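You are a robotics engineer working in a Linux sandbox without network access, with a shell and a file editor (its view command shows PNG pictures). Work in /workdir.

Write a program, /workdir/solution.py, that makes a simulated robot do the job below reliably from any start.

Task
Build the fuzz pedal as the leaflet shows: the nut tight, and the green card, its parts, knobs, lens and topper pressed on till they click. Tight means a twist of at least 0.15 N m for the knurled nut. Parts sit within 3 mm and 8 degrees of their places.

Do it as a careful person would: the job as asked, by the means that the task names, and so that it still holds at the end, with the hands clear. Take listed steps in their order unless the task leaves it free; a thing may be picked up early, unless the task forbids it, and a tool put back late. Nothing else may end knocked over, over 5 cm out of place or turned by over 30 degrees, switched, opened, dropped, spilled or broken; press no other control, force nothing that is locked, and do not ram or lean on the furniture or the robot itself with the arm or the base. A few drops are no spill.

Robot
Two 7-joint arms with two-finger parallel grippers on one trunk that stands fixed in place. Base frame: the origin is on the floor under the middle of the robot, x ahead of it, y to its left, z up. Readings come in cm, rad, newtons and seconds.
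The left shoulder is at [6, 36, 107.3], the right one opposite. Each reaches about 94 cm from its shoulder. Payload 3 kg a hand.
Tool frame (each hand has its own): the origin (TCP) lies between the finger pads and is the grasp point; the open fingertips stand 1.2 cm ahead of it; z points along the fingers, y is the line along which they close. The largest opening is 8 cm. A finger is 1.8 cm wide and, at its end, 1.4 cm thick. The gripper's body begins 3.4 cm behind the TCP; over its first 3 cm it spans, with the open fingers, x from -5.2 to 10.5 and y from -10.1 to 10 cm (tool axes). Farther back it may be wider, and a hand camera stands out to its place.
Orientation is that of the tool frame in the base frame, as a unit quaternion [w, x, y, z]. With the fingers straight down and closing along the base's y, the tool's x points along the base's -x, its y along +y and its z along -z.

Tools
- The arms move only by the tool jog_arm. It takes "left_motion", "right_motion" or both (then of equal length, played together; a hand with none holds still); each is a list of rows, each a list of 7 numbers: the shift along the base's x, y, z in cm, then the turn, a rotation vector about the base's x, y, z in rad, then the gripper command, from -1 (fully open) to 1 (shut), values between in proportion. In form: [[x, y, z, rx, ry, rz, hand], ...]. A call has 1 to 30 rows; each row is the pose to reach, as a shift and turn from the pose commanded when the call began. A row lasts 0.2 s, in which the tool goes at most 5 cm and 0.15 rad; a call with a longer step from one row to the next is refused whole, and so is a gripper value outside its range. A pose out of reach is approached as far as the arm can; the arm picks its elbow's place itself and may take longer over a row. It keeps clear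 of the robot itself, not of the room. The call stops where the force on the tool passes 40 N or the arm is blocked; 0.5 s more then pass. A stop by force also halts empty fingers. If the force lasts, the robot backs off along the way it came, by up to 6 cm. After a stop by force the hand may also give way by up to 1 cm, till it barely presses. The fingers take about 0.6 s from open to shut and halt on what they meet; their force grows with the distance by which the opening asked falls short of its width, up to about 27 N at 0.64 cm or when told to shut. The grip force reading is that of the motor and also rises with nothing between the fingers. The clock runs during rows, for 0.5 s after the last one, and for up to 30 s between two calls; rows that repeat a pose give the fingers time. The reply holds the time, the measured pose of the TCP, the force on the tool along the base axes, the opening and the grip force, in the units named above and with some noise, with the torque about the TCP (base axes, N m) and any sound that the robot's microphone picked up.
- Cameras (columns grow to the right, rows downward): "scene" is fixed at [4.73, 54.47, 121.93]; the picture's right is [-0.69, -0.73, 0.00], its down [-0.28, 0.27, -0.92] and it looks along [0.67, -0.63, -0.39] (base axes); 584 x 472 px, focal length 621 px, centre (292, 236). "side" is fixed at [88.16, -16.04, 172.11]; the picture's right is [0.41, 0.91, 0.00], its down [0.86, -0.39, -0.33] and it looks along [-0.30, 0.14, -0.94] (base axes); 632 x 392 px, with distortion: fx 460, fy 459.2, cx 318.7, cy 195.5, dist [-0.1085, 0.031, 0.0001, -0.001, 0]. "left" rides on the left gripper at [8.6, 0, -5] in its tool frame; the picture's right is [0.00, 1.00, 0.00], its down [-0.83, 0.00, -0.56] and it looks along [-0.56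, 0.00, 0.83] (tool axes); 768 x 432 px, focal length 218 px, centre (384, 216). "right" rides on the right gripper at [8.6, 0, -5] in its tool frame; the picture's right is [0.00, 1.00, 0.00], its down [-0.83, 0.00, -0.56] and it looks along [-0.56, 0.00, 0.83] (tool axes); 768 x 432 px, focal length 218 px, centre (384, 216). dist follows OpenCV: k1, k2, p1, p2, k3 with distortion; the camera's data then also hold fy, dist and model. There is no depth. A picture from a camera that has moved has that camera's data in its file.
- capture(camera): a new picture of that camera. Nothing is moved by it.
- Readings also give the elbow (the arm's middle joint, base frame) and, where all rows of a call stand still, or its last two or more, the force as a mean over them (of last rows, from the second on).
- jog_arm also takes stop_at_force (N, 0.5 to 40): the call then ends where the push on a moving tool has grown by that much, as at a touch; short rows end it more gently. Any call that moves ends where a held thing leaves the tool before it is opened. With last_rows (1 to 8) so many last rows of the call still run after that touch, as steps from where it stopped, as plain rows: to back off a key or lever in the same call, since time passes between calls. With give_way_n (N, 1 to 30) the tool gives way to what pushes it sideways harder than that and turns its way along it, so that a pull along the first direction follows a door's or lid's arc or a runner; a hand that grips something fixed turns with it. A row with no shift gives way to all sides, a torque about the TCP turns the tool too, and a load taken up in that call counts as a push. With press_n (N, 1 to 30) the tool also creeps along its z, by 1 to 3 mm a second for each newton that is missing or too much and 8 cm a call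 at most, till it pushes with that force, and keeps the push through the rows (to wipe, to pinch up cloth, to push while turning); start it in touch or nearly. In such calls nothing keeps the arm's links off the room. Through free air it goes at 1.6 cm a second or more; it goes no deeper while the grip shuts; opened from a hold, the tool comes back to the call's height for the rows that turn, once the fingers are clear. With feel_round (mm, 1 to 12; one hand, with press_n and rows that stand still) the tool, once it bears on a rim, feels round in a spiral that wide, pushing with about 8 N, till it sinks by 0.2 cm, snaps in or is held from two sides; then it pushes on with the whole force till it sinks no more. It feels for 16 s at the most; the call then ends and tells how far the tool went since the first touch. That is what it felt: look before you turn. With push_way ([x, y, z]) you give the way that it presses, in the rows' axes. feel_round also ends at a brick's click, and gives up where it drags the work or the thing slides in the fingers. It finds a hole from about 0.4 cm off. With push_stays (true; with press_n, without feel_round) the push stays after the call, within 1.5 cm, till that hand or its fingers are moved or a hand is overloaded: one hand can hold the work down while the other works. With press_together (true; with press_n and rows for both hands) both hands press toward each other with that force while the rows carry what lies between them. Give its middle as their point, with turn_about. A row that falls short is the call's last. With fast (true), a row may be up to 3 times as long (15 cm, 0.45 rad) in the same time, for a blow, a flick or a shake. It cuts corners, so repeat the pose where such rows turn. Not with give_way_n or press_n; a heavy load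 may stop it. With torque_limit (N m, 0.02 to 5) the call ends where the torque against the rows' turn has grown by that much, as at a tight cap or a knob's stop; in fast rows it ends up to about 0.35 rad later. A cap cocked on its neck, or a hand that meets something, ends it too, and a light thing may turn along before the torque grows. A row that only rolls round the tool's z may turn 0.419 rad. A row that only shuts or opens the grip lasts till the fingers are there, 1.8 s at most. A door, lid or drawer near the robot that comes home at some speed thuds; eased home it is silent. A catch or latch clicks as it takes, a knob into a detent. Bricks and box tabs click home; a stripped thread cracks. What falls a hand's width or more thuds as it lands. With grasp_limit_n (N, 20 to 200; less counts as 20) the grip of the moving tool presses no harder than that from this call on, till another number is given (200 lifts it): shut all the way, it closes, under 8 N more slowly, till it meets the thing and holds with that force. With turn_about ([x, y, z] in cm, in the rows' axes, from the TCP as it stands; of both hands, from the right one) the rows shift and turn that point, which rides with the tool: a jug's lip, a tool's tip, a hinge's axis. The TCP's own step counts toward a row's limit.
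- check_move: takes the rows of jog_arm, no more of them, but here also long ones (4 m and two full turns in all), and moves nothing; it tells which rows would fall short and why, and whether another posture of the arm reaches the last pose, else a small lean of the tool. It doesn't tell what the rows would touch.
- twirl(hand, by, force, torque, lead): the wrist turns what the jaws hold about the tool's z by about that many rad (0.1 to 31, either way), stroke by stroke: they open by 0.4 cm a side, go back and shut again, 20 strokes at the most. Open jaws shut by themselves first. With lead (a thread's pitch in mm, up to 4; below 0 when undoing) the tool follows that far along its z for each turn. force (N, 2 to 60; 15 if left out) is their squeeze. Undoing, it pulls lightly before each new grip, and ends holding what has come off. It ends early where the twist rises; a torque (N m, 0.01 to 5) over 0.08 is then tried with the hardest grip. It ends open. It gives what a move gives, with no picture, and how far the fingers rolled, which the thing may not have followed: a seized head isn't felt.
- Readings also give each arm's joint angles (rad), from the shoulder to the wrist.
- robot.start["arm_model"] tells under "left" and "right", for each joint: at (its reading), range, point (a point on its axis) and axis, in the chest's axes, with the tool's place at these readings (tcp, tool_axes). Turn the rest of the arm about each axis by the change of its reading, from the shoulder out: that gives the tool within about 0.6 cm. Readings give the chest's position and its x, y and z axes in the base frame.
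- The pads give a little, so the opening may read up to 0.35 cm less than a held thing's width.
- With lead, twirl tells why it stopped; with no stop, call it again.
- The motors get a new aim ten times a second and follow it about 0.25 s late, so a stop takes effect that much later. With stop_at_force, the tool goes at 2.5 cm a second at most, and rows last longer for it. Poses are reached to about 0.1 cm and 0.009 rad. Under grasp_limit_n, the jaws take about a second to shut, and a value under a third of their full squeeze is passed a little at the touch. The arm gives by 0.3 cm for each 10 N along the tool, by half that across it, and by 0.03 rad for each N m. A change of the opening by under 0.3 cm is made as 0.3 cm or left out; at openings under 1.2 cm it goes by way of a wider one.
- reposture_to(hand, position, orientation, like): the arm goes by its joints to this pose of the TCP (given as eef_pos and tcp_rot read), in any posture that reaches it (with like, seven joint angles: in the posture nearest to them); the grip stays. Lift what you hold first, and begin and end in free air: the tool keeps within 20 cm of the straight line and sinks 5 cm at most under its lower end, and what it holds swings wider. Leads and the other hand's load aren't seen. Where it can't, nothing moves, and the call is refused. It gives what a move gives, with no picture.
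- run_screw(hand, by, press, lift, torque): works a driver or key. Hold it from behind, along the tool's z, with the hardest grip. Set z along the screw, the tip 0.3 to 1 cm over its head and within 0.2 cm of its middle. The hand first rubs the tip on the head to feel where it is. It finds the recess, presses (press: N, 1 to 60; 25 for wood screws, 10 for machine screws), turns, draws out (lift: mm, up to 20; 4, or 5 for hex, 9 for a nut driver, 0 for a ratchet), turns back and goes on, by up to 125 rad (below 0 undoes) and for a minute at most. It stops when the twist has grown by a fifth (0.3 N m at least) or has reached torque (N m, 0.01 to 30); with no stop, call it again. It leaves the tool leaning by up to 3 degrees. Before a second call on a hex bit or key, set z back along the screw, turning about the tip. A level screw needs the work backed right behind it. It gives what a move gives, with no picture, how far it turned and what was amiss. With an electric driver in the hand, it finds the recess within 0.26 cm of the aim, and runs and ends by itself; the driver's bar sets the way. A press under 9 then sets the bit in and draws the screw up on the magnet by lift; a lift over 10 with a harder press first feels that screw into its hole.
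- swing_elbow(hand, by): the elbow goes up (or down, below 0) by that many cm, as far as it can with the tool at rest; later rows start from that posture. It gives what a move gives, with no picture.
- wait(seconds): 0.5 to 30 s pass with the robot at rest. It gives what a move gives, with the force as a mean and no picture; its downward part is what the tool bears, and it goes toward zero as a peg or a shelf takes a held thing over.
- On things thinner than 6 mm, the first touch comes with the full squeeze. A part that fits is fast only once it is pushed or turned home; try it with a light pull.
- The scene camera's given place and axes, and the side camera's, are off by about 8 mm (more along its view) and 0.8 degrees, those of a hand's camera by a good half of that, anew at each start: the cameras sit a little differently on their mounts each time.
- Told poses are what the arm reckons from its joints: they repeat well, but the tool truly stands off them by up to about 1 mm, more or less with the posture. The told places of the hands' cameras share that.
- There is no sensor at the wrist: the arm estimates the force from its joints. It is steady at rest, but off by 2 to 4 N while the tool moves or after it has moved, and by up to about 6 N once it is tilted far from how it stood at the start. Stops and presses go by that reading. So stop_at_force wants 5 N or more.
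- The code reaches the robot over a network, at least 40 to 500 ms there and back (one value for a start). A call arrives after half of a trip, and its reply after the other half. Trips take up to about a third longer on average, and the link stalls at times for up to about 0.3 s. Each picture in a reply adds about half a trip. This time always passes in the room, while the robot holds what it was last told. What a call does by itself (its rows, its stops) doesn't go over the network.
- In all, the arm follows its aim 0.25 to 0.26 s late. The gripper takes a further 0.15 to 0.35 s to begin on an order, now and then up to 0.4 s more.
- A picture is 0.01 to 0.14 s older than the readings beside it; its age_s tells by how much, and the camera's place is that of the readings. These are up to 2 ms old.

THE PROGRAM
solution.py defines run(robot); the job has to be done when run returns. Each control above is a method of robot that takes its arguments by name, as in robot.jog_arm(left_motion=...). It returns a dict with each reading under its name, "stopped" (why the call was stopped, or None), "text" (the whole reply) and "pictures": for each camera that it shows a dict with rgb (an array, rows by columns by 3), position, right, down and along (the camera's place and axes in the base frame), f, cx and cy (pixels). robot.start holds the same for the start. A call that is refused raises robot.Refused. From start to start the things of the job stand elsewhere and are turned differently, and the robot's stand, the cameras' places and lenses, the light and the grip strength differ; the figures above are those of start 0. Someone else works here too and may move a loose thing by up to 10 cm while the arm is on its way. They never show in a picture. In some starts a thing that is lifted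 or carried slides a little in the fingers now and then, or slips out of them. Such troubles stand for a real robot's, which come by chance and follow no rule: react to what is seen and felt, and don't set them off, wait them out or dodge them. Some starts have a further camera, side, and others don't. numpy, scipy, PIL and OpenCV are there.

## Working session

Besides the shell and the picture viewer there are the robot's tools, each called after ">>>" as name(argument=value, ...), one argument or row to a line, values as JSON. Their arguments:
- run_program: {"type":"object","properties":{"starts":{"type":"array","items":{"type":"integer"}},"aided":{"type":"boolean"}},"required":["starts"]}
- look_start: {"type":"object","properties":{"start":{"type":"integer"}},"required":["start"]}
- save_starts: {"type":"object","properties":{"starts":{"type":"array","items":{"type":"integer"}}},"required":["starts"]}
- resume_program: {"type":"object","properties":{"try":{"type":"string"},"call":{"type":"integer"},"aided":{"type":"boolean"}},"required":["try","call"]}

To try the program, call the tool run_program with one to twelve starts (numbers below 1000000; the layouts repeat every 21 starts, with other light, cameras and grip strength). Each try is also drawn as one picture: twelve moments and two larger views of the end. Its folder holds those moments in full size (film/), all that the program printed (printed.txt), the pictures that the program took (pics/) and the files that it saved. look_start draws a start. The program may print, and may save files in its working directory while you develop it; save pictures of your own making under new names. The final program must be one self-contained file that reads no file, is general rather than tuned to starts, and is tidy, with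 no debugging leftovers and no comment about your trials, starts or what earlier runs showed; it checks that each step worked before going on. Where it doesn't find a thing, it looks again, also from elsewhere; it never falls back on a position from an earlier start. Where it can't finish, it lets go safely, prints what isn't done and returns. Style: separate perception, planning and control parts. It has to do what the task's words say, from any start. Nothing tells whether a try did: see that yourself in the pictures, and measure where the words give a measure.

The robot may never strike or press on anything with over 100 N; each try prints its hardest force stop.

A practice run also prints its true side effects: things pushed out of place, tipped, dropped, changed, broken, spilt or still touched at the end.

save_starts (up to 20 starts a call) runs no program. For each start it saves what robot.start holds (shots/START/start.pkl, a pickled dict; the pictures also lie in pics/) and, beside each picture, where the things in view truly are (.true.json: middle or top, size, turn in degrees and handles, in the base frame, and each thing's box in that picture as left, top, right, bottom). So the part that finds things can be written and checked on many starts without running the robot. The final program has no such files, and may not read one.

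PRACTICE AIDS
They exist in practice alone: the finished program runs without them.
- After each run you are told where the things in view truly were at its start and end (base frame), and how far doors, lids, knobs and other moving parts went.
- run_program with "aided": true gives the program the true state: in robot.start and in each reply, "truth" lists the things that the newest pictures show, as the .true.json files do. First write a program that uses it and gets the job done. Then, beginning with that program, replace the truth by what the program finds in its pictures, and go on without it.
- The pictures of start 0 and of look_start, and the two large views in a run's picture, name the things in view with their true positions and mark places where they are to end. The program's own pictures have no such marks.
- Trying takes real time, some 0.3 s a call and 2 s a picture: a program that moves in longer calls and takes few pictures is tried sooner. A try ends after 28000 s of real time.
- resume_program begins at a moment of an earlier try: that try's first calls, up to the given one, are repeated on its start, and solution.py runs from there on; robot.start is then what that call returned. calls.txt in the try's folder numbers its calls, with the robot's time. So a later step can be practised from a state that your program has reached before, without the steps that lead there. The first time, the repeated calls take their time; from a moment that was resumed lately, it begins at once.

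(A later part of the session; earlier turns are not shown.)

```bash
cd /workdir; cat src/45_match.py src/50_bench.py
```

```text
class Thing:
    """A part as it was last seen."""

    def __init__(self, kind, pose, score=0.0):
        self.kind, self.pose, self.score = kind, pose, score
        self.views, self.failures, self.sank, self.clicked = [], [], False, False


def resting_turns(kind):
    """The ways a small part may lie on a level top."""
    def around(rot, span):
        return [spin(yaw) @ rot for yaw in range(0, span, 15)]

    if not kind.round:
        rolls = (0, 90) if kind.blank or kind.either_way_up else (0, 90, 180, 270)
        turns = [rot for roll in rolls for rot in around(spin(roll, X), 360 if kind.keyed else 180)]
        return turns + (around(spin(90, Y), 180) if kind.blank else [])
    turns = around(np.eye(3), 360) if kind.keyed else [np.eye(3)]
    if not kind.either_way_up:
        turns.append(spin(180, X))
    if kind.size[2] > 0.4 * kind.size[0]:
        turns += [rot for roll in ((0, 90, 180, 270) if kind.keyed else (0,))
                  for rot in around(spin(90, Y) @ spin(roll), 180 if kind.either_way_up else 360)]
    return turns


def levelled(kind, rot):
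    """The turn into which a part falls from this one when it is let go on a level top."""
    axis = 2 if kind.round else np.abs(rot[2]).argmax()
    now = rot[:, axis]
    if kind.round and abs(now[2]) < np.cos(np.arctan2(kind.size[0], kind.size[2])):
        then = unit(now * [1, 1, 0])
    else:
        then = Z * np.sign(now[2])
    return turn(unit(np.cross(now, then) + 1e-12) * np.radians(angle_between(now, then))) @ rot


def settle(kind, rot, places, ground):
    """The height of a turned part's middle at each place, and whether a step would prop it up there."""
    skin = kind.skin @ rot.T
    skin = skin[skin[:, 2] < skin[:, 2].min() + 1.3]
    skin = skin[np.argsort(skin[:, 2])][::1 + len(skin) // 150]
    inset = skin[:, :2] * (1 - 0.17 / np.maximum(np.linalg.norm(skin[:, :2], axis=1, keepdims=True), 0.17))
    under = ground.at(places[:, None, :2] + inset)
    heights = (under - skin[:, 2]).max(1)
    above = heights[:, None] + skin[:, 2]
    touching = above - under < 0.25
    step = np.where(touching, under, 0).max(1) - np.where(touching, under, np.inf).min(1)
    beside = (ground.at(places[:, None, :2] + 1.15 * skin[:, :2]) > above).any(1)
    return heights, (step > 0.25) | (beside & (above[:, 0] - under[:, 0] < 0.1))


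def likeness(kind, turns, middles, views, blockers=(), soft=False):
    """Scores poses of a part by the edges and colours in some views; middles holds a row of positions for each turn."""
    turns = np.array(turns)
    anchors = middles[:, middles.shape[1] // 2][:, None]
    sums = {}

    def turned(vectors):
        return vectors @ turns.transpose(0, 2, 1)

    def in_sight(view, points):
        flat = points.reshape(-1, 3)
        hidden = ~view.sees(flat)
        for shape, pose in blockers:
            hidden |= shape.hides(pose.local(view.eye.pos), pose.local(flat), -0.12)
        return ~hidden.reshape(points.shape[:2])

    def gather(name, image, uv, weights, moves, directions=None):
        used = np.arange(len(turns))[:, None], np.argsort(-weights, axis=1)[:, :max(1, (weights > 0).sum(1).max())]
        values = pick_pixels(image, uv[used].astype(np.float32)[:, None] + moves[:, :, None])
        weights, weight = weights[used][..., None].astype(np.float32), weights.sum(1, keepdims=True)
        if directions is None:
            total = (values @ weights)[..., 0]
        else:  # edges that run only one way, as along a line, count for less
            directions = directions[used].astype(np.float32)
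            values = values[..., 0] * directions[:, None, :, 0] + values[..., 1] * directions[:, None, :, 1]
            centred = directions - (directions * weights).sum(1, keepdims=True) / (weight[..., None] + 1e-6)
            total = (values @ weights)[..., 0] - 0.6 * np.linalg.norm(values @ (centred * weights), axis=2)
        old = sums.get(name, (0, 0))
        sums[name] = old[0] + total, old[1] + weight

    def mean(name, prior, doubt):
        total, weight = sums.get(name, (0, 0))
        return (total + prior * doubt) / (weight + doubt)

    samples = kind.shape.samples
    points, tangents, first, second = (turned(samples[:, i:i + 3]) for i in (0, 3, 6, 9))
    points = points + anchors
    painted_on = (samples[:, 6:9] == samples[:, 9:12]).all(1)
    on_base = any(shape is NEST and np.all(np.abs(pose.local(anchors[0, 0])[:2]) < [6.5, 3]) for shape, pose in blockers)
    stands_out = kind.tint not in ("light", "blue", on_base and "black") and len(kind.shape.planes) == 1
    for view in views:
        scale = view.scale(anchors[0, 0])
        trust = min(scale, 20) / 20
        moves = (view.project(middles) - view.project(anchors)).astype(np.float32)
        toward = unit(view.eye.pos - points)
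        a, b = (first * toward).sum(2), (second * toward).sum(2)
        outline = (a > 0) != (b > 0)
        inner = ramp(np.minimum(a, b), 0.1, 0.4) * np.where(painted_on, 1, 0.5) * (samples[:, 12] == 0)
        uv, n = view.edge_normals(points, tangents)
        length = np.linalg.norm(view.project(points + 0.01 * tangents) - uv, axis=2) / (0.01 * scale)
        weights = trust * in_sight(view, points) * np.minimum(length, 1)
        gather("edges", view.soft_edges if soft else view.edges, uv, weights * np.where(outline, 1, inner), moves, doubled(n))
        if stands_out:
            outward = n * np.sign(((uv - view.project(anchors)) * n).sum(2, keepdims=True))
            gather("beyond", view.tint(kind.tint), uv + 2.5 * outward, weights * outline, moves)
        for tint, probes in kind.probes.items():
            spots = turned(probes[:, :3]) + anchors
            facing = ramp((turned(probes[:, 3:]) * unit(view.eye.pos - spots)).sum(2), 0.15, 0.5)
            gather(tint, view.tint(tint), view.project(spots), trust * facing * in_sight(view, spots), moves)
    marks = sum(0.25 * (mean(tint, 0.4, 0.5) - 0.4) for tint in kind.probes if tint != kind.tint)
    colour = mean(kind.tint, 0.0, 0.5)
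    return mean("edges", 0.0, 6.0) * (0.4 + 0.6 * colour) + 0.4 * (colour - 1) - 0.4 * mean("beyond", 0.0, 1.0) + marks


def score_pose(kind, pose, views, blockers=()):
    return float(likeness(kind, [pose.rot], pose.pos[None, None], views, blockers)[0, 0])


def match_part(kind, flat, leans, near, radius, views, ground, blockers):
    """The pose near a point in which a part best explains the views: in one of the flat turns, or leaning."""
    turns = flat + [lean @ rot for lean in leans for rot in flat[::1 + len(flat) // 60]]
    places = np.asarray(near) * [1, 1, 0] + grid(radius, max(0.14, radius / 7))
    heights, propped = map(np.array, zip(*(settle(kind, rot, places, ground) for rot in turns)))
    middles = places + heights[..., None] * Z
    scores = likeness(kind, turns, middles, views, blockers, soft=True)
    scores[len(flat):] -= ~propped[len(flat):]
    order = [i for i in np.argsort(-scores.max(1)) if scores[i].max() > scores.max() - 0.25]
    found = []
    for i in [i for i in order if i < len(flat)][:5] + [i for i in order if i >= len(flat)][:4]:
        leaning = i >= len(flat)
        play = (0.2, 0.2, 0.15, 10, 10, 10) if leaning else (0.2, 0.2, 0.04, 0, 0, 10)
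        pose, _ = fit(kind.shape, Pose(middles[i, scores[i].argmax()], turns[i]), views, play,
                      (3, 2, 2) if kind.radius < 2 else (5, 4, 3, 2, 2), blockers=blockers)
        found.append(Thing(kind, pose, score_pose(kind, pose, views, blockers) - (0.03 if leaning else 0)))
    return max(found, key=lambda thing: thing.score)


def read_pointer(pose, views):
    """A knob's pose, set right by the end that is best in view: its top has a white line, its underside a dark bore."""
    flip, spokes = Pose(rot=spin(180, X)), np.stack([circle(d, sides=72) for d in np.linspace(0.7, 1.4, 6)], 1)
    facing, end, view = max(((unit(view.eye.pos - pose.pos) @ end.rot[:, 2] * view.sees(end(lifted(circle(1.6), POINTER_Z))).all(),
                              end, view) for end in (pose, pose @ flip) for view in views), key=lambda face: face[0])

    def brightness(spots):
        points = np.concatenate([spots, np.full((*spots.shape[:-1], 1), POINTER_Z)], -1)
        return pick_pixels(view.image, view.project(end(points))).min(-1)

    rays = brightness(spokes).mean(1)
    lines = rays - np.maximum(np.roll(rays, 9), np.roll(rays, -9))
    if facing < 0.4 or lines.max() < 0.1:
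        return end @ flip if facing >= 0.4 and brightness(circle(0.2)).mean() < 0.7 * np.median(rays) else pose
    end = end @ Pose(rot=spin(5 * lines.argmax()))
    middle, along, across = end.pos, np.linspace(0.27, 0.75, 16), np.linspace(-0.4, 0.4, 41)
    for _ in range(3):
        strips = brightness(np.stack(np.meshgrid(along, across, indexing="ij"), -1))
        level = 0.7 * np.percentile(strips, 25, axis=1, keepdims=True) + 0.3 * strips.max(1, keepdims=True)
        weights = np.maximum(strips - level, 1e-9)
        slope, offset = np.polyfit(along, weights @ across / weights.sum(1), 1)
        end = end @ Pose(offset * Y, turn(np.arctan(slope) * Z))
    return Pose(middle, end.rot)


def still_there(thing, view):
    """Whether a picture shows a part about where it was last seen."""
    pose, met = fit(thing.kind.shape, thing.pose, [view], (0.15, 0.15, 0.05, 3, 3, 5))
    return met > 0.5 or score_pose(thing.kind, pose, [view]) > min(0.05, thing.score - 0.3)


def measure_load(kind, held, view):
    """How a part lies in the fingers: as it was taken, unless the picture clearly shows that it has slid."""
    def slid(by):
        return fit(kind.shape, view.hand @ held.shifted(by), [view], (0.2, 0.01, 0.2, 0, 0, 0), (4, 3, 2, 2), view.hand.rot)

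    stayed, met = slid(np.zeros(3))
    pose, better = max(map(slid, grid(0.5, 0.35, (X, Z))), key=lambda result: result[1])
    seen = view.hand.inverse() @ (pose if better > met + 0.15 else stayed)
    return seen if np.linalg.norm(seen.pos - held.pos) > 0.25 and max(met, better) > 0.45 else held
def top_view(views, image_of, points):
    """The weighted mean, over the views that see them, of some picture's values at points; and the weight."""
    total, weight = np.zeros((2, *points.shape[:-1]), np.float32)
    for view in views:
        uv = view.project(points)
        trust = pick_pixels(view.clear, uv) * (15 / np.linalg.norm(points - view.eye.pos, axis=-1)) ** 3
        total += trust * pick_pixels(image_of(view), uv)
        weight += trust
    return total / (weight + 1e-3), weight


def ring_cue(views, points, kind):
    """How well the edges at each point, at the height of a standing tube's top, form that top's rings."""
    samples = kind.shape.samples
    samples = samples[(samples[:, 2] > kind.half - 0.01) & (samples[:, 12] == 0)][::2]
    total, weight = np.zeros((2, *points.shape[:-1]), np.float32)
    for view in views:
        trust = view.sees(points) * (15 / np.linalg.norm(points - view.eye.pos, axis=-1)) ** 3
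        near = trust > 0.2
        for sample in samples:
            uv, n = view.edge_normals(points[near] + sample[:3] * [1, 1, 0], sample[3:6])
            total[near] += trust[near] * (pick_pixels(view.soft_edges, uv) * doubled(n)).sum(1)
        weight += trust * near * len(samples)
    return total / (weight + 0.1)


def peaks(values, floor, apart):
    """Rows and columns of the local maxima above a floor, the highest first."""
    size = 2 * apart + 1
    found = np.argwhere((values >= cv2.dilate(values, np.ones((size, size), np.uint8))) & (values > floor))
    kept = []
    for cell in found[np.argsort(-values[tuple(found.T)])]:
        if all(np.abs(cell - other).max() > apart for other in kept):
            kept.append(cell)
    return kept


def find_mat(views):
    """The blue mat's pose and how well it matched, from views taken high above the bench."""
    step, best = 0.5, (-np.inf, None)
    ticks = np.arange(-60, 60, step)
    plane = np.stack(np.broadcast_arrays(ticks[:, None], ticks[None, :], 0.0), -1)
    for yaw in range(-20, 21, 4):
        points = Pose([60, 0, MAT_Z], spin(yaw))(plane)
        blue, weight = top_view(views, lambda view: view.tint("blue"), points)
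        votes = (blue - 0.35) * (weight > 0.005)
        inner, outer = (cv2.boxFilter(votes, -1, tuple(int(n) | 1 for n in size[::-1] / step), normalize=False,
                                      borderType=cv2.BORDER_CONSTANT) for size in (MAT_SIZE, MAT_SIZE + 4))
        score = (inner - 2 * (outer - inner)) * step ** 2 / MAT_SIZE.prod()
        if score.max() > best[0]:
            best = score.max(), Pose(points[np.unravel_index(score.argmax(), score.shape)], spin(yaw))
    return fit(MAT, best[1], views, (1, 1, 0, 0, 0, 3), (8, 6, 4, 3))[0], best[0]


class Bench:
    """What is known to stand where."""

    def __init__(self, mat):
        self.mat = self.pedal = mat
        self.loose, self.fitted = [], []

    def solids(self, but=None):
        """Shape and pose of everything known."""
        return ([(MAT, self.mat), (NEST, self.pedal)] + [(t.kind.shape, self.pedal @ t.pose) for t in self.fitted]
                + [(t.kind.shape, t.pose) for t in self.loose if t is not but])

    def large_solids(self, kind):
        """What a part of this kind may stand on or hide behind."""
        return ([(MAT, self.mat), (NEST, self.pedal)] + [(t.kind.shape, self.pedal @ t.pose) for t in self.fitted]
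                + [(t.kind.shape, t.pose) for t in self.loose if t.kind.radius > 5 and t.kind is not kind])

    def relief(self, solids, centre, reach, cell=0.05):
        relief = Relief(centre, reach, cell)
        for shape, pose in solids:
            relief.add(shape, pose)
        return relief

    def missing(self, kind):
        return kind.count - sum(thing.kind is kind for thing in self.loose + self.fitted)

    def locate_pedal(self, views, play=0.3):
        """Measures the pedal anew by whatever of it is built; returns the share of its edges that were met."""
        shape = Shape().joined(NEST, Pose())
        for thing in self.fitted:
            shape.joined(thing.kind.shape, thing.pose, edges=thing.kind.radius > 5)
        blockers = [(t.kind.shape, t.pose) for t in self.loose if np.linalg.norm(t.pose.pos - self.pedal.pos) < 15]
        pose, met = fit(shape, self.pedal, views, (play, play, 0.03, 0.1, 0.1, 5 * play), (5, 4, 3, 2, 2), blockers=blockers)
        if met > 0.3:
            self.pedal = Pose([*pose.pos[:2], MAT_Z], spin(pose.yaw))
        return met

    def match(self, kind, near, views, radius=0.7, turns=None):
        """Looks for a part round a point."""
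        views = [view for view in views if view.sees(np.array([[*near[:2], MAT_Z + 0.5]]))[0]]
        views = sorted(views, key=lambda view: np.linalg.norm(view.eye.pos - near))[:4]
        if not views:
            return Thing(kind, Pose(near), -1.0)
        solids = self.large_solids(kind)
        offset, leans = self.mat.local(near)[:2], []
        if turns is None and np.all(np.abs(offset) < MAT_SIZE / 2 + kind.radius + radius / 2):
            for axis in np.flatnonzero(np.abs(offset) > MAT_SIZE / 2 - 0.3 - radius):
                hinge = np.cross(Z, self.mat.rot[:, axis] * np.sign(offset[axis]))
                leans += [spin(degrees, hinge) for degrees in (20, 38)]
        return match_part(kind, turns or resting_turns(kind), leans, near, radius, views,
                          self.relief(solids, near, kind.radius + radius + 1), solids)

    def recognise(self, thing, views, seat):
        """The part as the views show it near its last known pose, or on its seat; what does not show is kept."""
        kind, solids = thing.kind, self.large_solids(thing.kind)
        starts = [(thing.pose, (0.15, 0.15, 0.02, 0, 0, 5))]
        if np.linalg.norm(self.pedal.local(thing.pose.pos)[:2] - seat.place) < 0.8:
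            rot = levelled(kind, thing.pose.rot)
            starts = [(Pose(self.pedal(seat.pose(height).pos), rot), (0.1, 0.1, 0.1, 2, 2, 5))
                      for height in (seat.rest, seat.entry, seat.home or seat.rest)]
        poses = [fit(kind.shape, pose, views, play, blockers=solids)[0] for pose, play in starts]
        found = [Thing(kind, pose, score_pose(kind, pose, views, solids) + 0.03 + 0.15 * thing.sank) for pose in poses]
        turns = [spin(thing.pose.yaw + half + more) for half in (0, 180) for more in range(-12, 13, 3)] if kind.radius > 5 else None
        best = max(found + [self.match(kind, thing.pose.pos, views, 0.8, turns)], key=lambda seen: seen.score)
        pose = Pose(best.pose.pos, kind.twin(best.pose.rot, thing.pose.rot))
        return Thing(kind, read_pointer(pose, views) if kind.name == "knob" else pose, best.score)

    def search_area(self):
        """Points over the part of the bench where the kit may lie, each a little above what it would lie on."""
        step = 0.2
        plane = self.mat(np.stack(np.broadcast_arrays(np.arange(-13.6, 15.1, step)[:, None],
                                                      np.arange(-44, 48, step)[None, :], 0.0), -1))
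        plane[..., 2] = self.relief(self.large_solids(None), self.mat.pos, np.array([30, 55]), step).at(plane)
        return plane

    def find_large(self, kind, views):
        """The card or the cover, found as the largest patch of its colour."""
        points = self.search_area()
        points[..., 2] = MAT_Z + max(1.0, kind.size[2])
        patch = top_view(views, lambda view: view.tint(kind.tint), points)[0] > 0.6
        patch = cv2.morphologyEx(patch.astype(np.uint8), cv2.MORPH_CLOSE, np.ones((5, 5), np.uint8))
        count, labels, stats, _ = cv2.connectedComponentsWithStats(patch)
        found = [Thing(kind, self.mat, -1.0)]
        for index in np.argsort(-stats[1:, cv2.CC_STAT_AREA])[:2] + 1:
            if stats[index, cv2.CC_STAT_AREA] > 300:
                middle, sides, angle = cv2.minAreaRect(points[labels == index][:, :2].astype(np.float32))
                yaw = angle + 90 * (sides[1] > sides[0])
                turns = [spin(yaw + half + more) for half in (0, 180) for more in range(-6, 7, 3)]
                found.append(self.match(kind, np.array([*middle, MAT_Z]), views, 1.4, turns))
        return max(found, key=lambda thing: thing.score)

    def sightings(self, kinds, views):
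        """Every likely part of these kinds in the views, the likeliest first."""
        points = self.search_area() + 0.7 * Z
        speckle, weight = top_view(views, lambda view: view.speckle, points)
        free = weight > 0.1
        for pose, size in [(t.pose, t.kind.size) for t in self.loose]:
            free &= (np.abs(pose.local(points)) > size / 2 + 0.2)[..., :2 if pose.tilt < 45 else 3].any(-1)
        found = []
        for kind in kinds:
            tint = top_view(views, lambda view: view.tint("navy" if "navy" in kind.probes else kind.tint), points)[0]
            spread = 1.5 * min(kind.size[:2].prod() ** 0.5, 2.6)
            cues = [0.3 * (blur(tint, spread) - blur(tint, 2.2 * spread)), blur(speckle * ramp(tint, 0.1, 0.5), spread)]
            if kind.round and kind.either_way_up:
                cues.append(0.3 * ring_cue(views, points + (kind.size[2] - 0.7) * Z, kind))
            places = []
            for cue in cues:
                for cell in peaks(cue * free, 0.02, 4)[:2 * kind.count + 6]:
                    if all(np.linalg.norm(points[tuple(cell)] - other) > 0.45 for other in places):
                        places.append(points[tuple(cell)])
            found += [self.match(kind, place, views, 0.8 if kind.radius < 2 else 1.4) for place in places]
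        return sorted(found, key=lambda thing: -thing.score)

    def take_stock(self, views, kinds, least=0.15, refuted=()):
        """Adds the parts of these kinds that the views show and that are not yet accounted for."""
        kinds = [kind for kind in kinds if self.missing(kind) > 0]
        for kind in kinds:
            if kind.radius > 5:
                thing = self.find_large(kind, views)
                if thing.score > least:
                    self.loose.append(thing)
        small = [kind for kind in kinds if kind.radius < 5]
        for thing in self.sightings(small, views) if small else ():
            taken = [t.pose.pos for t in [*self.loose, *refuted]] + [self.pedal(t.pose.pos) for t in self.fitted]
            if thing.score > least and self.missing(thing.kind) > 0 and all(
                    np.linalg.norm(thing.pose.pos - other) > 0.85 for other in taken):
                self.loose.append(thing)
```

```bash
cd /workdir; cat src/60_room.py src/65_moves.py
```

```text
# ---------------------------------------------------------------------------
# Planning. An aim is a pose of the hand: x, y, z, yaw and pitch.
# ---------------------------------------------------------------------------

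def tool_pose(aim):
    return Pose(aim[:3], tool_axes(*aim[3:]))


def raised(aim, by):
    return aim + [0, 0, by, 0, 0]


def steps_along(way, shift, degrees):
    """Aims along a way, its first one left out, that lie no more than a shift and a turn apart."""
    aims = []
    for a, b in zip(way, way[1:]):
        count = np.ceil(max(np.linalg.norm(b[:3] - a[:3]) / shift, np.linalg.norm(b[3:] - a[3:]) / degrees, 1))
        aims += list(np.linspace(a, b, int(count) + 1)[1:])
    return aims


def strain(side, aim):
    """How hard an aim is on an arm: nought in the middle of its range, infinite beyond its ends."""
    axis = tool_axes(*aim[3:])[:, 2]
    wrist = aim[:3] - 20.7 * axis - SHOULDERS[side]
    along = wrist @ axis
    stretch = np.hypot(np.linalg.norm(wrist - along * axis) - 8.8, along)
    twist = abs(aim[3] - heading(aim[:3] - SHOULDERS[side]) - (18 if side == "right" else -18)) / 148
    if stretch > 70.5 or twist > 1:
        return np.inf
    wrist -= 8.8 * unit(wrist - along * axis)
    out = np.linalg.norm(wrist[:2])
    forearm = np.arctan2(-wrist[2], out) + np.arccos((stretch ** 2 + 478) / (78.6 * stretch)) + 0.21
    bent_back = np.degrees(forearm - np.arctan2(-axis[2], axis[:2] @ wrist[:2] / out))
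    return np.inf if bent_back > 26 else max(0.0, stretch - 66) / 5 + twist ** 4 + max(0.0, bent_back - 5) / 25


def windings(side, aim):
    """The aim with each yaw, a full turn apart, at which the arm reaches it; and the strain."""
    aims = [np.array([*aim[:3], wrap(aim[3]) + more, aim[4]]) for more in (-360, 0, 360) if abs(wrap(aim[3]) + more) < 230]
    return [(aim, cost) for aim in aims if (cost := strain(side, aim)) < np.inf]


@lru_cache(maxsize=64)
def finger_sweep(*openings):
    return np.vstack([points for opening in openings for points in both_fingers(FINGER_SKIN, opening)])


class Room:
    """The space that is free for the hand. The fingers may reach into the one part that is being handled."""

    FINGER_MARGINS, BODY_MARGINS, PRICES = (0.28, 0.16, 0.04), (0.8, 0.4, 0.2), (0.0, 0.4, 1.2)
    GAP = 0.1

    def __init__(self, bench, thing=None):
        self.mat, self.known = bench.mat, {}
        reach = np.array([19, 52])
        self.fine = bench.relief(bench.solids(but=thing), self.mat.pos, reach, 0.04)
        self.others = bench.relief(bench.solids(but=thing), self.mat.pos, reach, 0.2)
        self.coarse = bench.relief(bench.solids(), self.mat.pos, reach, 0.2)
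        self.for_fingers = [self.fine.widened(margin) for margin in self.FINGER_MARGINS]
        self.for_body = [self.coarse.widened(margin) for margin in self.BODY_MARGINS]
        self.back = BACK_X
        if thing:
            self.back = max(BACK_X, self.mat.local(thing.pose(thing.kind.skin))[:, 0].max() + 0.2)

    def backdrop(self, points):
        """A bound on the height of what stands behind the mat: the leaflet, and other things to its left."""
        x, y, _ = self.mat.local(points).T
        slope = TABLE_Z + 2.75 * (x - self.back)
        return np.minimum(np.where(y < 11, slope, (x > BACK_X + 2) * np.maximum(slope - 11, TABLE_Z + 8)), TABLE_Z + 30)

    def floors(self, aim, *openings):
        """For each width of margin, the lowest height of the aim at which the hand is clear at these openings."""
        key = (*np.round(aim[:2], 2), round(wrap(aim[3]), 1), round(aim[4], 1), *np.round(openings, 2))
            tool = Pose([*aim[:2], 0], tool_axes(*aim[3:]))
            fingers, body = tool(finger_sweep(*key[4:])), tool(BODY_SKIN)
            floors = np.maximum(self.fine.lifts(fingers, self.for_fingers), self.coarse.lifts(body, self.for_body))
            both = np.vstack([fingers[::2], body])
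            if self.mat.local(both)[:, 0].max() > BACK_X - 0.5:
                floors = np.maximum(floors, [(self.backdrop(both + margin * self.mat.rot[:, 0]) - both[:, 2]).max()
                                             for margin in self.FINGER_MARGINS])
            self.known[key] = floors + self.GAP

    def price(self, aim, *openings):
        """What the tightness of an aim costs; infinite if the hand has no room."""
        return next((price for price, floor in zip(self.PRICES, self.floors(aim, *openings)) if floor < aim[2] + 1e-3), np.inf)

    def route(self, start, end, opening, load=()):
        """A way between two aims that leads over everything, with a load given as points in the tool's frame."""
        points = np.vstack([finger_sweep(round(opening, 1))[::3], BODY_SKIN, np.reshape(load, (-1, 3))])
        heights, ways = np.maximum(self.others.widened(1.0), MAT_Z + (1.2 if len(load) else 3.8)), []
        for limit in (np.inf, 2.0, -5.0):  # drawing back first lets the hand turn away from the leaflet
            drawn = [aim - np.append(self.mat.rot[:, 0], [0, 0]) * max(self.mat.local(aim[:3])[0] - limit, 0) for aim in (start, end)]
            way, cruise = [start, *drawn, end], 0.0
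            for aim in [start] + steps_along(way, 1.2, 5.0):
                swept = Pose([*aim[:2], 0], tool_axes(*aim[3:]))(points)
                under = np.maximum(self.others.at(swept, heights), self.backdrop(swept + 0.3 * self.mat.rot[:, 0]))
                cruise = max(cruise, (under - swept[:, 2]).max() + 1.0)
            way = [start] + [raised(aim, max(0, cruise - aim[2])) for aim in way] + [end]
            length = np.linalg.norm(np.diff(np.array(way)[:, :3], axis=0), axis=1).sum()
            ways.append((length + 2 * cruise, [b for a, b in zip(way, way[1:]) if np.abs(b - a).max() > 1e-6] or [end]))
        return min(ways, key=lambda way: way[0])[1]

    @cached_property
    def elbow_room(self):
        """For each cell, how far it lies from anything that is not bare mat."""
        bare = np.abs(self.others.heights - MAT_Z) < 0.05
        return cv2.distanceTransform(bare.astype(np.uint8), cv2.DIST_L2, 5) * self.others.cell
PAD_HALF, PAD_FROM, PAD_TO, PAD_AIM = 0.87, -0.55, 1.15, 0.45
LEVEL_PITCHES = (0, -10, 10, -20, 20, -27, -32)
OFFSETS = (0, -0.1, 0.1, -0.2, 0.2, -0.35, 0.35, -0.5, 0.5, -0.75, 0.75)
STEEP_PITCHES = (-32, -25, -15, 35, 45, 51)


def closing_yaws(thing, square):
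    """Yaws at which the hand may close on a part, each with the angle by which the pads miss its faces."""
    kind, rot = thing.kind, thing.pose.rot
    if kind.round and abs(rot[2, 2]) > 0.99:
        return [(wrap(kind.keyed * thing.pose.yaw + yaw), 0.0) for yaw in range(0, 360, 15)]
    normals = [rot[:, 2], unit(np.cross(rot[:, 2], Z))] if kind.round else list(rot.T)
    normals = [normal for normal in normals if abs(normal[2]) < 0.6]
    yaws = [heading(normal) + side for normal in normals for side in (-90, 90)]
    yaws += [] if square else range(-180, 180, 15)
    return [(wrap(yaw), min(90 - abs(angle_between(tool_axes(yaw)[:, 1], normal) - 90) for normal in normals)) for yaw in yaws]


class Grip:
    """A way to take a part; contacts holds, for each pad, the points of the part that it may meet."""

    def __init__(self, thing, aim, width, opening, contacts, price):
        self.thing, self.aim, self.width, self.opening, self.contacts, self.price = thing, aim, width, opening, contacts, price
        self.release = max(width + 0.45, 1.3)
        tool = tool_pose(aim)
        self.held = tool.inverse() @ thing.pose
        self.depth = min(np.min([PAD_HALF - np.abs(x), PAD_TO - z, z - PAD_FROM], axis=0).max()
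                         for x, _, z in (tool.local(points).T for points in contacts))
        off_middle = np.linalg.norm(self.held.pos - PAD_AIM * Z)
        self.cost = price + 4 * max(0, 0.6 - self.depth) + 0.6 * off_middle if self.depth > 0.12 else np.inf

    def higher(self, by):
        return Grip(self.thing, raised(self.aim, by), self.width, self.opening, self.contacts, self.price) if by > 0 else self

    def putting(self, middle, yaw, pitch):
        """The aim that brings the part's middle to a point."""
        return np.array([*(middle - tool_axes(yaw, pitch) @ self.held.pos), yaw, pitch])


class Move:
    """Taking a part and putting it on a seat, or else on the mat; outcome is where it should then be."""

    def __init__(self, cost, side, grip, pick, put, outcome, seat=None):
        self.cost, self.side, self.grip, self.pick, self.put = cost, side, grip, pick, put
        self.outcome, self.seat = outcome, seat

    def resembles(self, other):
        return self.side == other.side and np.all(np.abs(self.pick - other.pick) < [0.6, 0.6, 0.25, 10, 6])


class Planner:
    """Finds the moves that bring a loose part on toward its seat."""

    EASY = 3.0

    def __init__(self, bench, thing, seat, side):
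        self.room, self.pedal, self.thing, self.seat = Room(bench, thing), bench.pedal, thing, seat
        self.changes = {other: 0.0 if other == side else 0.4 for other in SHOULDERS}

    def moves(self):
        """The best first: on to the seat or a step toward upright, unless shifting the part first does better."""
        direct = self.onward(self.thing)[:20]
        best = direct[0].cost if direct else np.inf
        yield from (move for move in direct if move.cost < self.EASY)
        later = [(move.cost, move) for move in direct if move.cost >= self.EASY]
        for move in self.shifts():
            after = min((step.cost for step in self.onward(Thing(self.thing.kind, move.outcome))), default=np.inf)
            if after < min(best - 1, self.EASY):
                yield move
            else:
                later.append((after + 1, move))
        yield from (move for _, move in sorted(later, key=lambda pair: pair[0]))

    def onward(self, thing):
        kind, rot = thing.kind, thing.pose.rot
        if degrees_apart(rot, levelled(kind, rot)) > 7:
            return []
        return self.fits(thing) if kind.uprightness(rot) > 0.9 else self.quarter_turns(thing)

    def grips(self, thing, pitches, offsets, square=True):
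        """The grips for which there is room, with the pads shifted along the hand's heading by each of the offsets."""
        skin = thing.pose(thing.kind.skin)
        for yaw, missed in closing_yaws(thing, square):
            across, ahead = skin @ tool_axes(yaw)[:, 1], -tool_axes(yaw)[:, 0]
            width = np.ptp(across)
            contacts = skin[across > across.max() - 0.06], skin[across < across.min() + 0.06]
            for pitch, offset in product(pitches, offsets) if width < 7 else ():
                aim = np.array([*(thing.pose.pos + offset * ahead - PAD_AIM * tool_axes(yaw, pitch)[:, 2]), yaw, pitch])
                options, lowest = [], thing.kind.radius + 1.0
                for opening, narrow in ((min(width + 1.1, 8), 0), (max(width + 0.6, 1.3), 0.4)):
                    for floor, price in zip(self.room.floors(aim, width, opening), Room.PRICES):
                        if (lift := max(0, floor - aim[2])) < lowest - 0.04:
                            options.append(Grip(thing, raised(aim, lift), width, opening, contacts, price + narrow + missed / 20))
                            lowest = lift
                    if lowest == 0 or options and options[0].cost < 0.8:
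                        break
                if options and (grip := min(options, key=lambda grip: grip.cost)).cost < np.inf:
                    yield grip

    def arms(self, aim):
        return [(side, wound, cost + change) for side, change in self.changes.items() for wound, cost in windings(side, aim)]

    def fits(self, thing):
        """Moves that put an upright part on its seat. The hand leans only where that pays."""
        offsets, moves = (0, -0.3, 0.3) if thing.kind.round else OFFSETS, []
        for pitch in LEVEL_PITCHES:
            lean, best = 0.06 * abs(pitch), min((move.cost for move in moves), default=np.inf)
            for grip in self.grips(thing, [pitch], offsets) if lean < best + 0.5 else ():
                if grip.cost + lean < best + 0.5 and self.arms(grip.aim):
                    moves += self.seatings(grip, lean)
                    best = min((move.cost for move in moves), default=np.inf)
        return sorted(moves, key=lambda move: move.cost)

    def seatings(self, grip, cost):
        thing, (yaw, pitch) = grip.thing, grip.aim[3:]
        target = self.pedal @ self.seat.pose(self.seat.release)
        if thing.kind.round and not thing.kind.keyed:
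            yaws = target.yaw + np.arange(0, 360, 15)
        else:
            yaws = yaw - thing.pose.yaw + target.yaw + np.array([0] if thing.kind.keyed else [0, 180])
        for put_yaw in yaws:
            put = grip.putting(target.pos, put_yaw, pitch)
            lifts = np.maximum(self.room.floors(put, grip.width, grip.release) - put[2], 0)
            price, lift = min((grip.higher(lift).cost + price, lift) for lift, price in zip(lifts, Room.PRICES))
            final, outcome = grip.higher(lift), Pose(target.pos, spin(put_yaw - yaw) @ thing.pose.rot)
            for side, pick, effort in self.arms(final.aim) if price < np.inf else ():
                for end, more in windings(side, raised(put, lift)):
                    yield Move(cost + price + effort + more + 0.002 * abs(end[3] - pick[3]), side, final, pick, end, outcome, self.seat)

    def quarter_turns(self, thing):
        """Moves that tip a part by a quarter turn toward upright and leave it on the mat."""
        kind, rot, options = thing.kind, levelled(thing.kind, thing.pose.rot), []
        for grip in self.grips(thing, STEEP_PITCHES, np.arange(-10, 11) * 0.1):
            yaw, pitch = grip.aim[3:]
            after = spin(90 if pitch < 0 else -90, tool_axes(yaw)[:, 1]) @ rot
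            if kind.uprightness(after) > kind.uprightness(rot) + 0.5:
                options += [(grip, other, after) for other in STEEP_PITCHES if other * pitch < 0]
        return sorted(self.set_downs(thing, options, 3), key=lambda move: move.cost)

    def shifts(self):
        """Moves that leave the part level on a free piece of the mat."""
        thing, options = self.thing, []
        after = levelled(thing.kind, thing.pose.rot)
        lean = Rotation.from_matrix(after @ thing.pose.rot.T).as_rotvec(degrees=True)
        for grip in self.grips(thing, LEVEL_PITCHES, OFFSETS, square=False):
            grip.cost += 0.02 * abs(grip.aim[4])
            options.append((grip, float(np.clip(round(grip.aim[4] + lean @ tool_axes(grip.aim[3])[:, 1]), -32, 51)), after))
        return self.set_downs(thing, options, 10)

    def set_downs(self, thing, options, choices):
        """Moves on to the mat, from options that each hold a grip, the pitch at the release and the part's turn after it."""
        kind, ranked, tried = thing.kind, [], set()
        for grip, pitch, after in options:
            tool = tool_axes(grip.aim[3], pitch)
            rot = tool @ grip.held.rot
            height, resting = (-(kind.skin @ r[2]).min() for r in (rot, after))
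            hand_low = -(np.vstack([FINGER_SKIN, BODY_SKIN]) @ tool[2]).min()
            drop = max(0, hand_low + Room.GAP - height + (tool @ grip.held.pos)[2])
            tipping = np.degrees(np.arctan2(np.ptp(kind.skin @ after.T @ spin(grip.aim[3])[:, 0]) / 2, resting))
            unsteady = degrees_apart(rot, after) / tipping
            if drop < 0.3 and unsteady < 0.6:
                ranked += [(grip.cost + 3 * drop + 2 * unsteady + effort, side, pick, grip, pitch, after, height + drop, resting)
                           for side, pick, effort in self.arms(grip.aim)]
        for cost, side, pick, grip, pitch, after, height, resting in sorted(ranked, key=lambda option: option[0]):
            if (key := (side, round(pick[3]), pick[4] < 0)) in tried or len(tried) > 5:
                continue
            tried.add(key)
            for more, spot, put in islice(self.spots(side, grip, pick[3], pitch, height), max(2, choices // len(tried))):
                yield Move(cost + more, side, grip, pick, put, Pose(spot + resting * Z, spin(put[3] - pick[3]) @ after))

    def spots(self, side, grip, yaw, pitch, height):
        """Bare spots on the mat where the hand can let go of a part, the roomiest and nearest first."""
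        room, thing = self.room, grip.thing
        spots = room.mat([(x, y, 0) for x in np.arange(-7.5, 7, 1.5) for y in np.arange(-30, 31, 1.5)])
        spare = room.others.at(spots, room.elbow_room) - thing.kind.radius
        costs = (0.3 * np.maximum(3.2 - spare, 0) + 0.01 * np.linalg.norm(spots - thing.pose.pos, axis=1)
                 + 0.01 * np.linalg.norm(spots - self.pedal([-6, 0, 0]), axis=1))
        options = [(cost + 0.002 * abs(by), spot, by) for cost, spot in zip(costs[spare > 0.3], spots[spare > 0.3])
                   for by in range(-180, 181, 30)]
        offered = [(thing.pose.pos, 0)] if pitch == grip.aim[4] == 0 else []
        for cost, spot, by in sorted(options, key=lambda option: option[0]):
            put = grip.putting(spot + (height + 0.01) * Z, yaw + by, pitch)
            if any(by == other and np.linalg.norm(spot - place) < 5 for place, other in offered):
                continue
            if (effort := strain(side, put)) < 0.8 and room.price(put, grip.width, grip.release + 0.4) == 0:
                offered.append((spot, by))
                yield cost + effort, spot, put


def plan_looks(bench, thing, earlier, hand, height):
    """Arms and aims from which a hand camera sees a part well, and from a new side; the best first."""
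    room, target, kind, options = Room(bench), thing.pose.pos, thing.kind, []
    telling = thing.pose.rot[:, 2] if kind.name == "knob" and abs(thing.pose.tilt - 90) < 20 else Z
    for yaw, pitch, back in product(range(-180, 180, 30), (25, 5, -15), (2.0, 5.0, 8.0)):
        rot = tool_axes(yaw, pitch)
        aim = np.array([*(target + back * tool_axes(yaw)[:, 0] + height * Z - rot @ CAMERA_MOUNT.pos), yaw, pitch])
        aim[2] = max(aim[2], room.floors(aim, 8)[0] + 1.0, MAT_Z + 4.0)
        eye = tool_pose(aim)(CAMERA_MOUNT.pos)
        ray = target - eye
        if 5 < angle_between(ray, rot[:, 2]) < 46 and ray @ rot[:, 0] < 0:
            hidden = any(shape.hides(pose.local(eye), pose.local([target + 0.5 * Z]))[0] for shape, pose in bench.large_solids(kind))
            cost = 0.2 * np.linalg.norm(ray) + 2.5 * (1 - abs(unit(ray) @ telling)) + 2 * hidden
            cost += sum(2.5 * np.exp(-(angle_between(ray, target - view.eye.pos) / 35) ** 2) for view in earlier)
            options += [(cost + effort + (0.002 * abs(wound[3] - hand.aim[3]) if side == hand.side else 0.7), side, wound)
                        for side in SHOULDERS for wound, effort in windings(side, aim)]
    return room, [option[1:] for option in sorted(options, key=lambda option: option[0])]


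def plan_presses(bench, thing, seat, hand):
    """Arms and aims at which the fingertips bear on a seated part, once it is home, and on nothing else."""
    room, options = Room(bench, thing), []
    spot, opening = thing.kind.press
    top = (bench.pedal @ seat.pose(seat.home))(spot)
    for yaw, shift in product(range(0, 360, 180 if opening else 30), grid(0 if opening else 0.6, 0.15)):
        aim = np.array([*(top + bench.pedal.rot @ shift + FINGERTIP * Z), bench.pedal.yaw + yaw, 0])
        cost = room.price(aim, opening) + 1.5 * np.linalg.norm(shift)
        options += [(cost + effort + (0.002 * abs(wound[3] - hand.aim[3]) if side == hand.side else 0.5), side, wound)
                    for side in SHOULDERS for wound, effort in windings(side, aim) if cost < np.inf]
    return [option[1:] for option in sorted(options, key=lambda option: option[0])]
```

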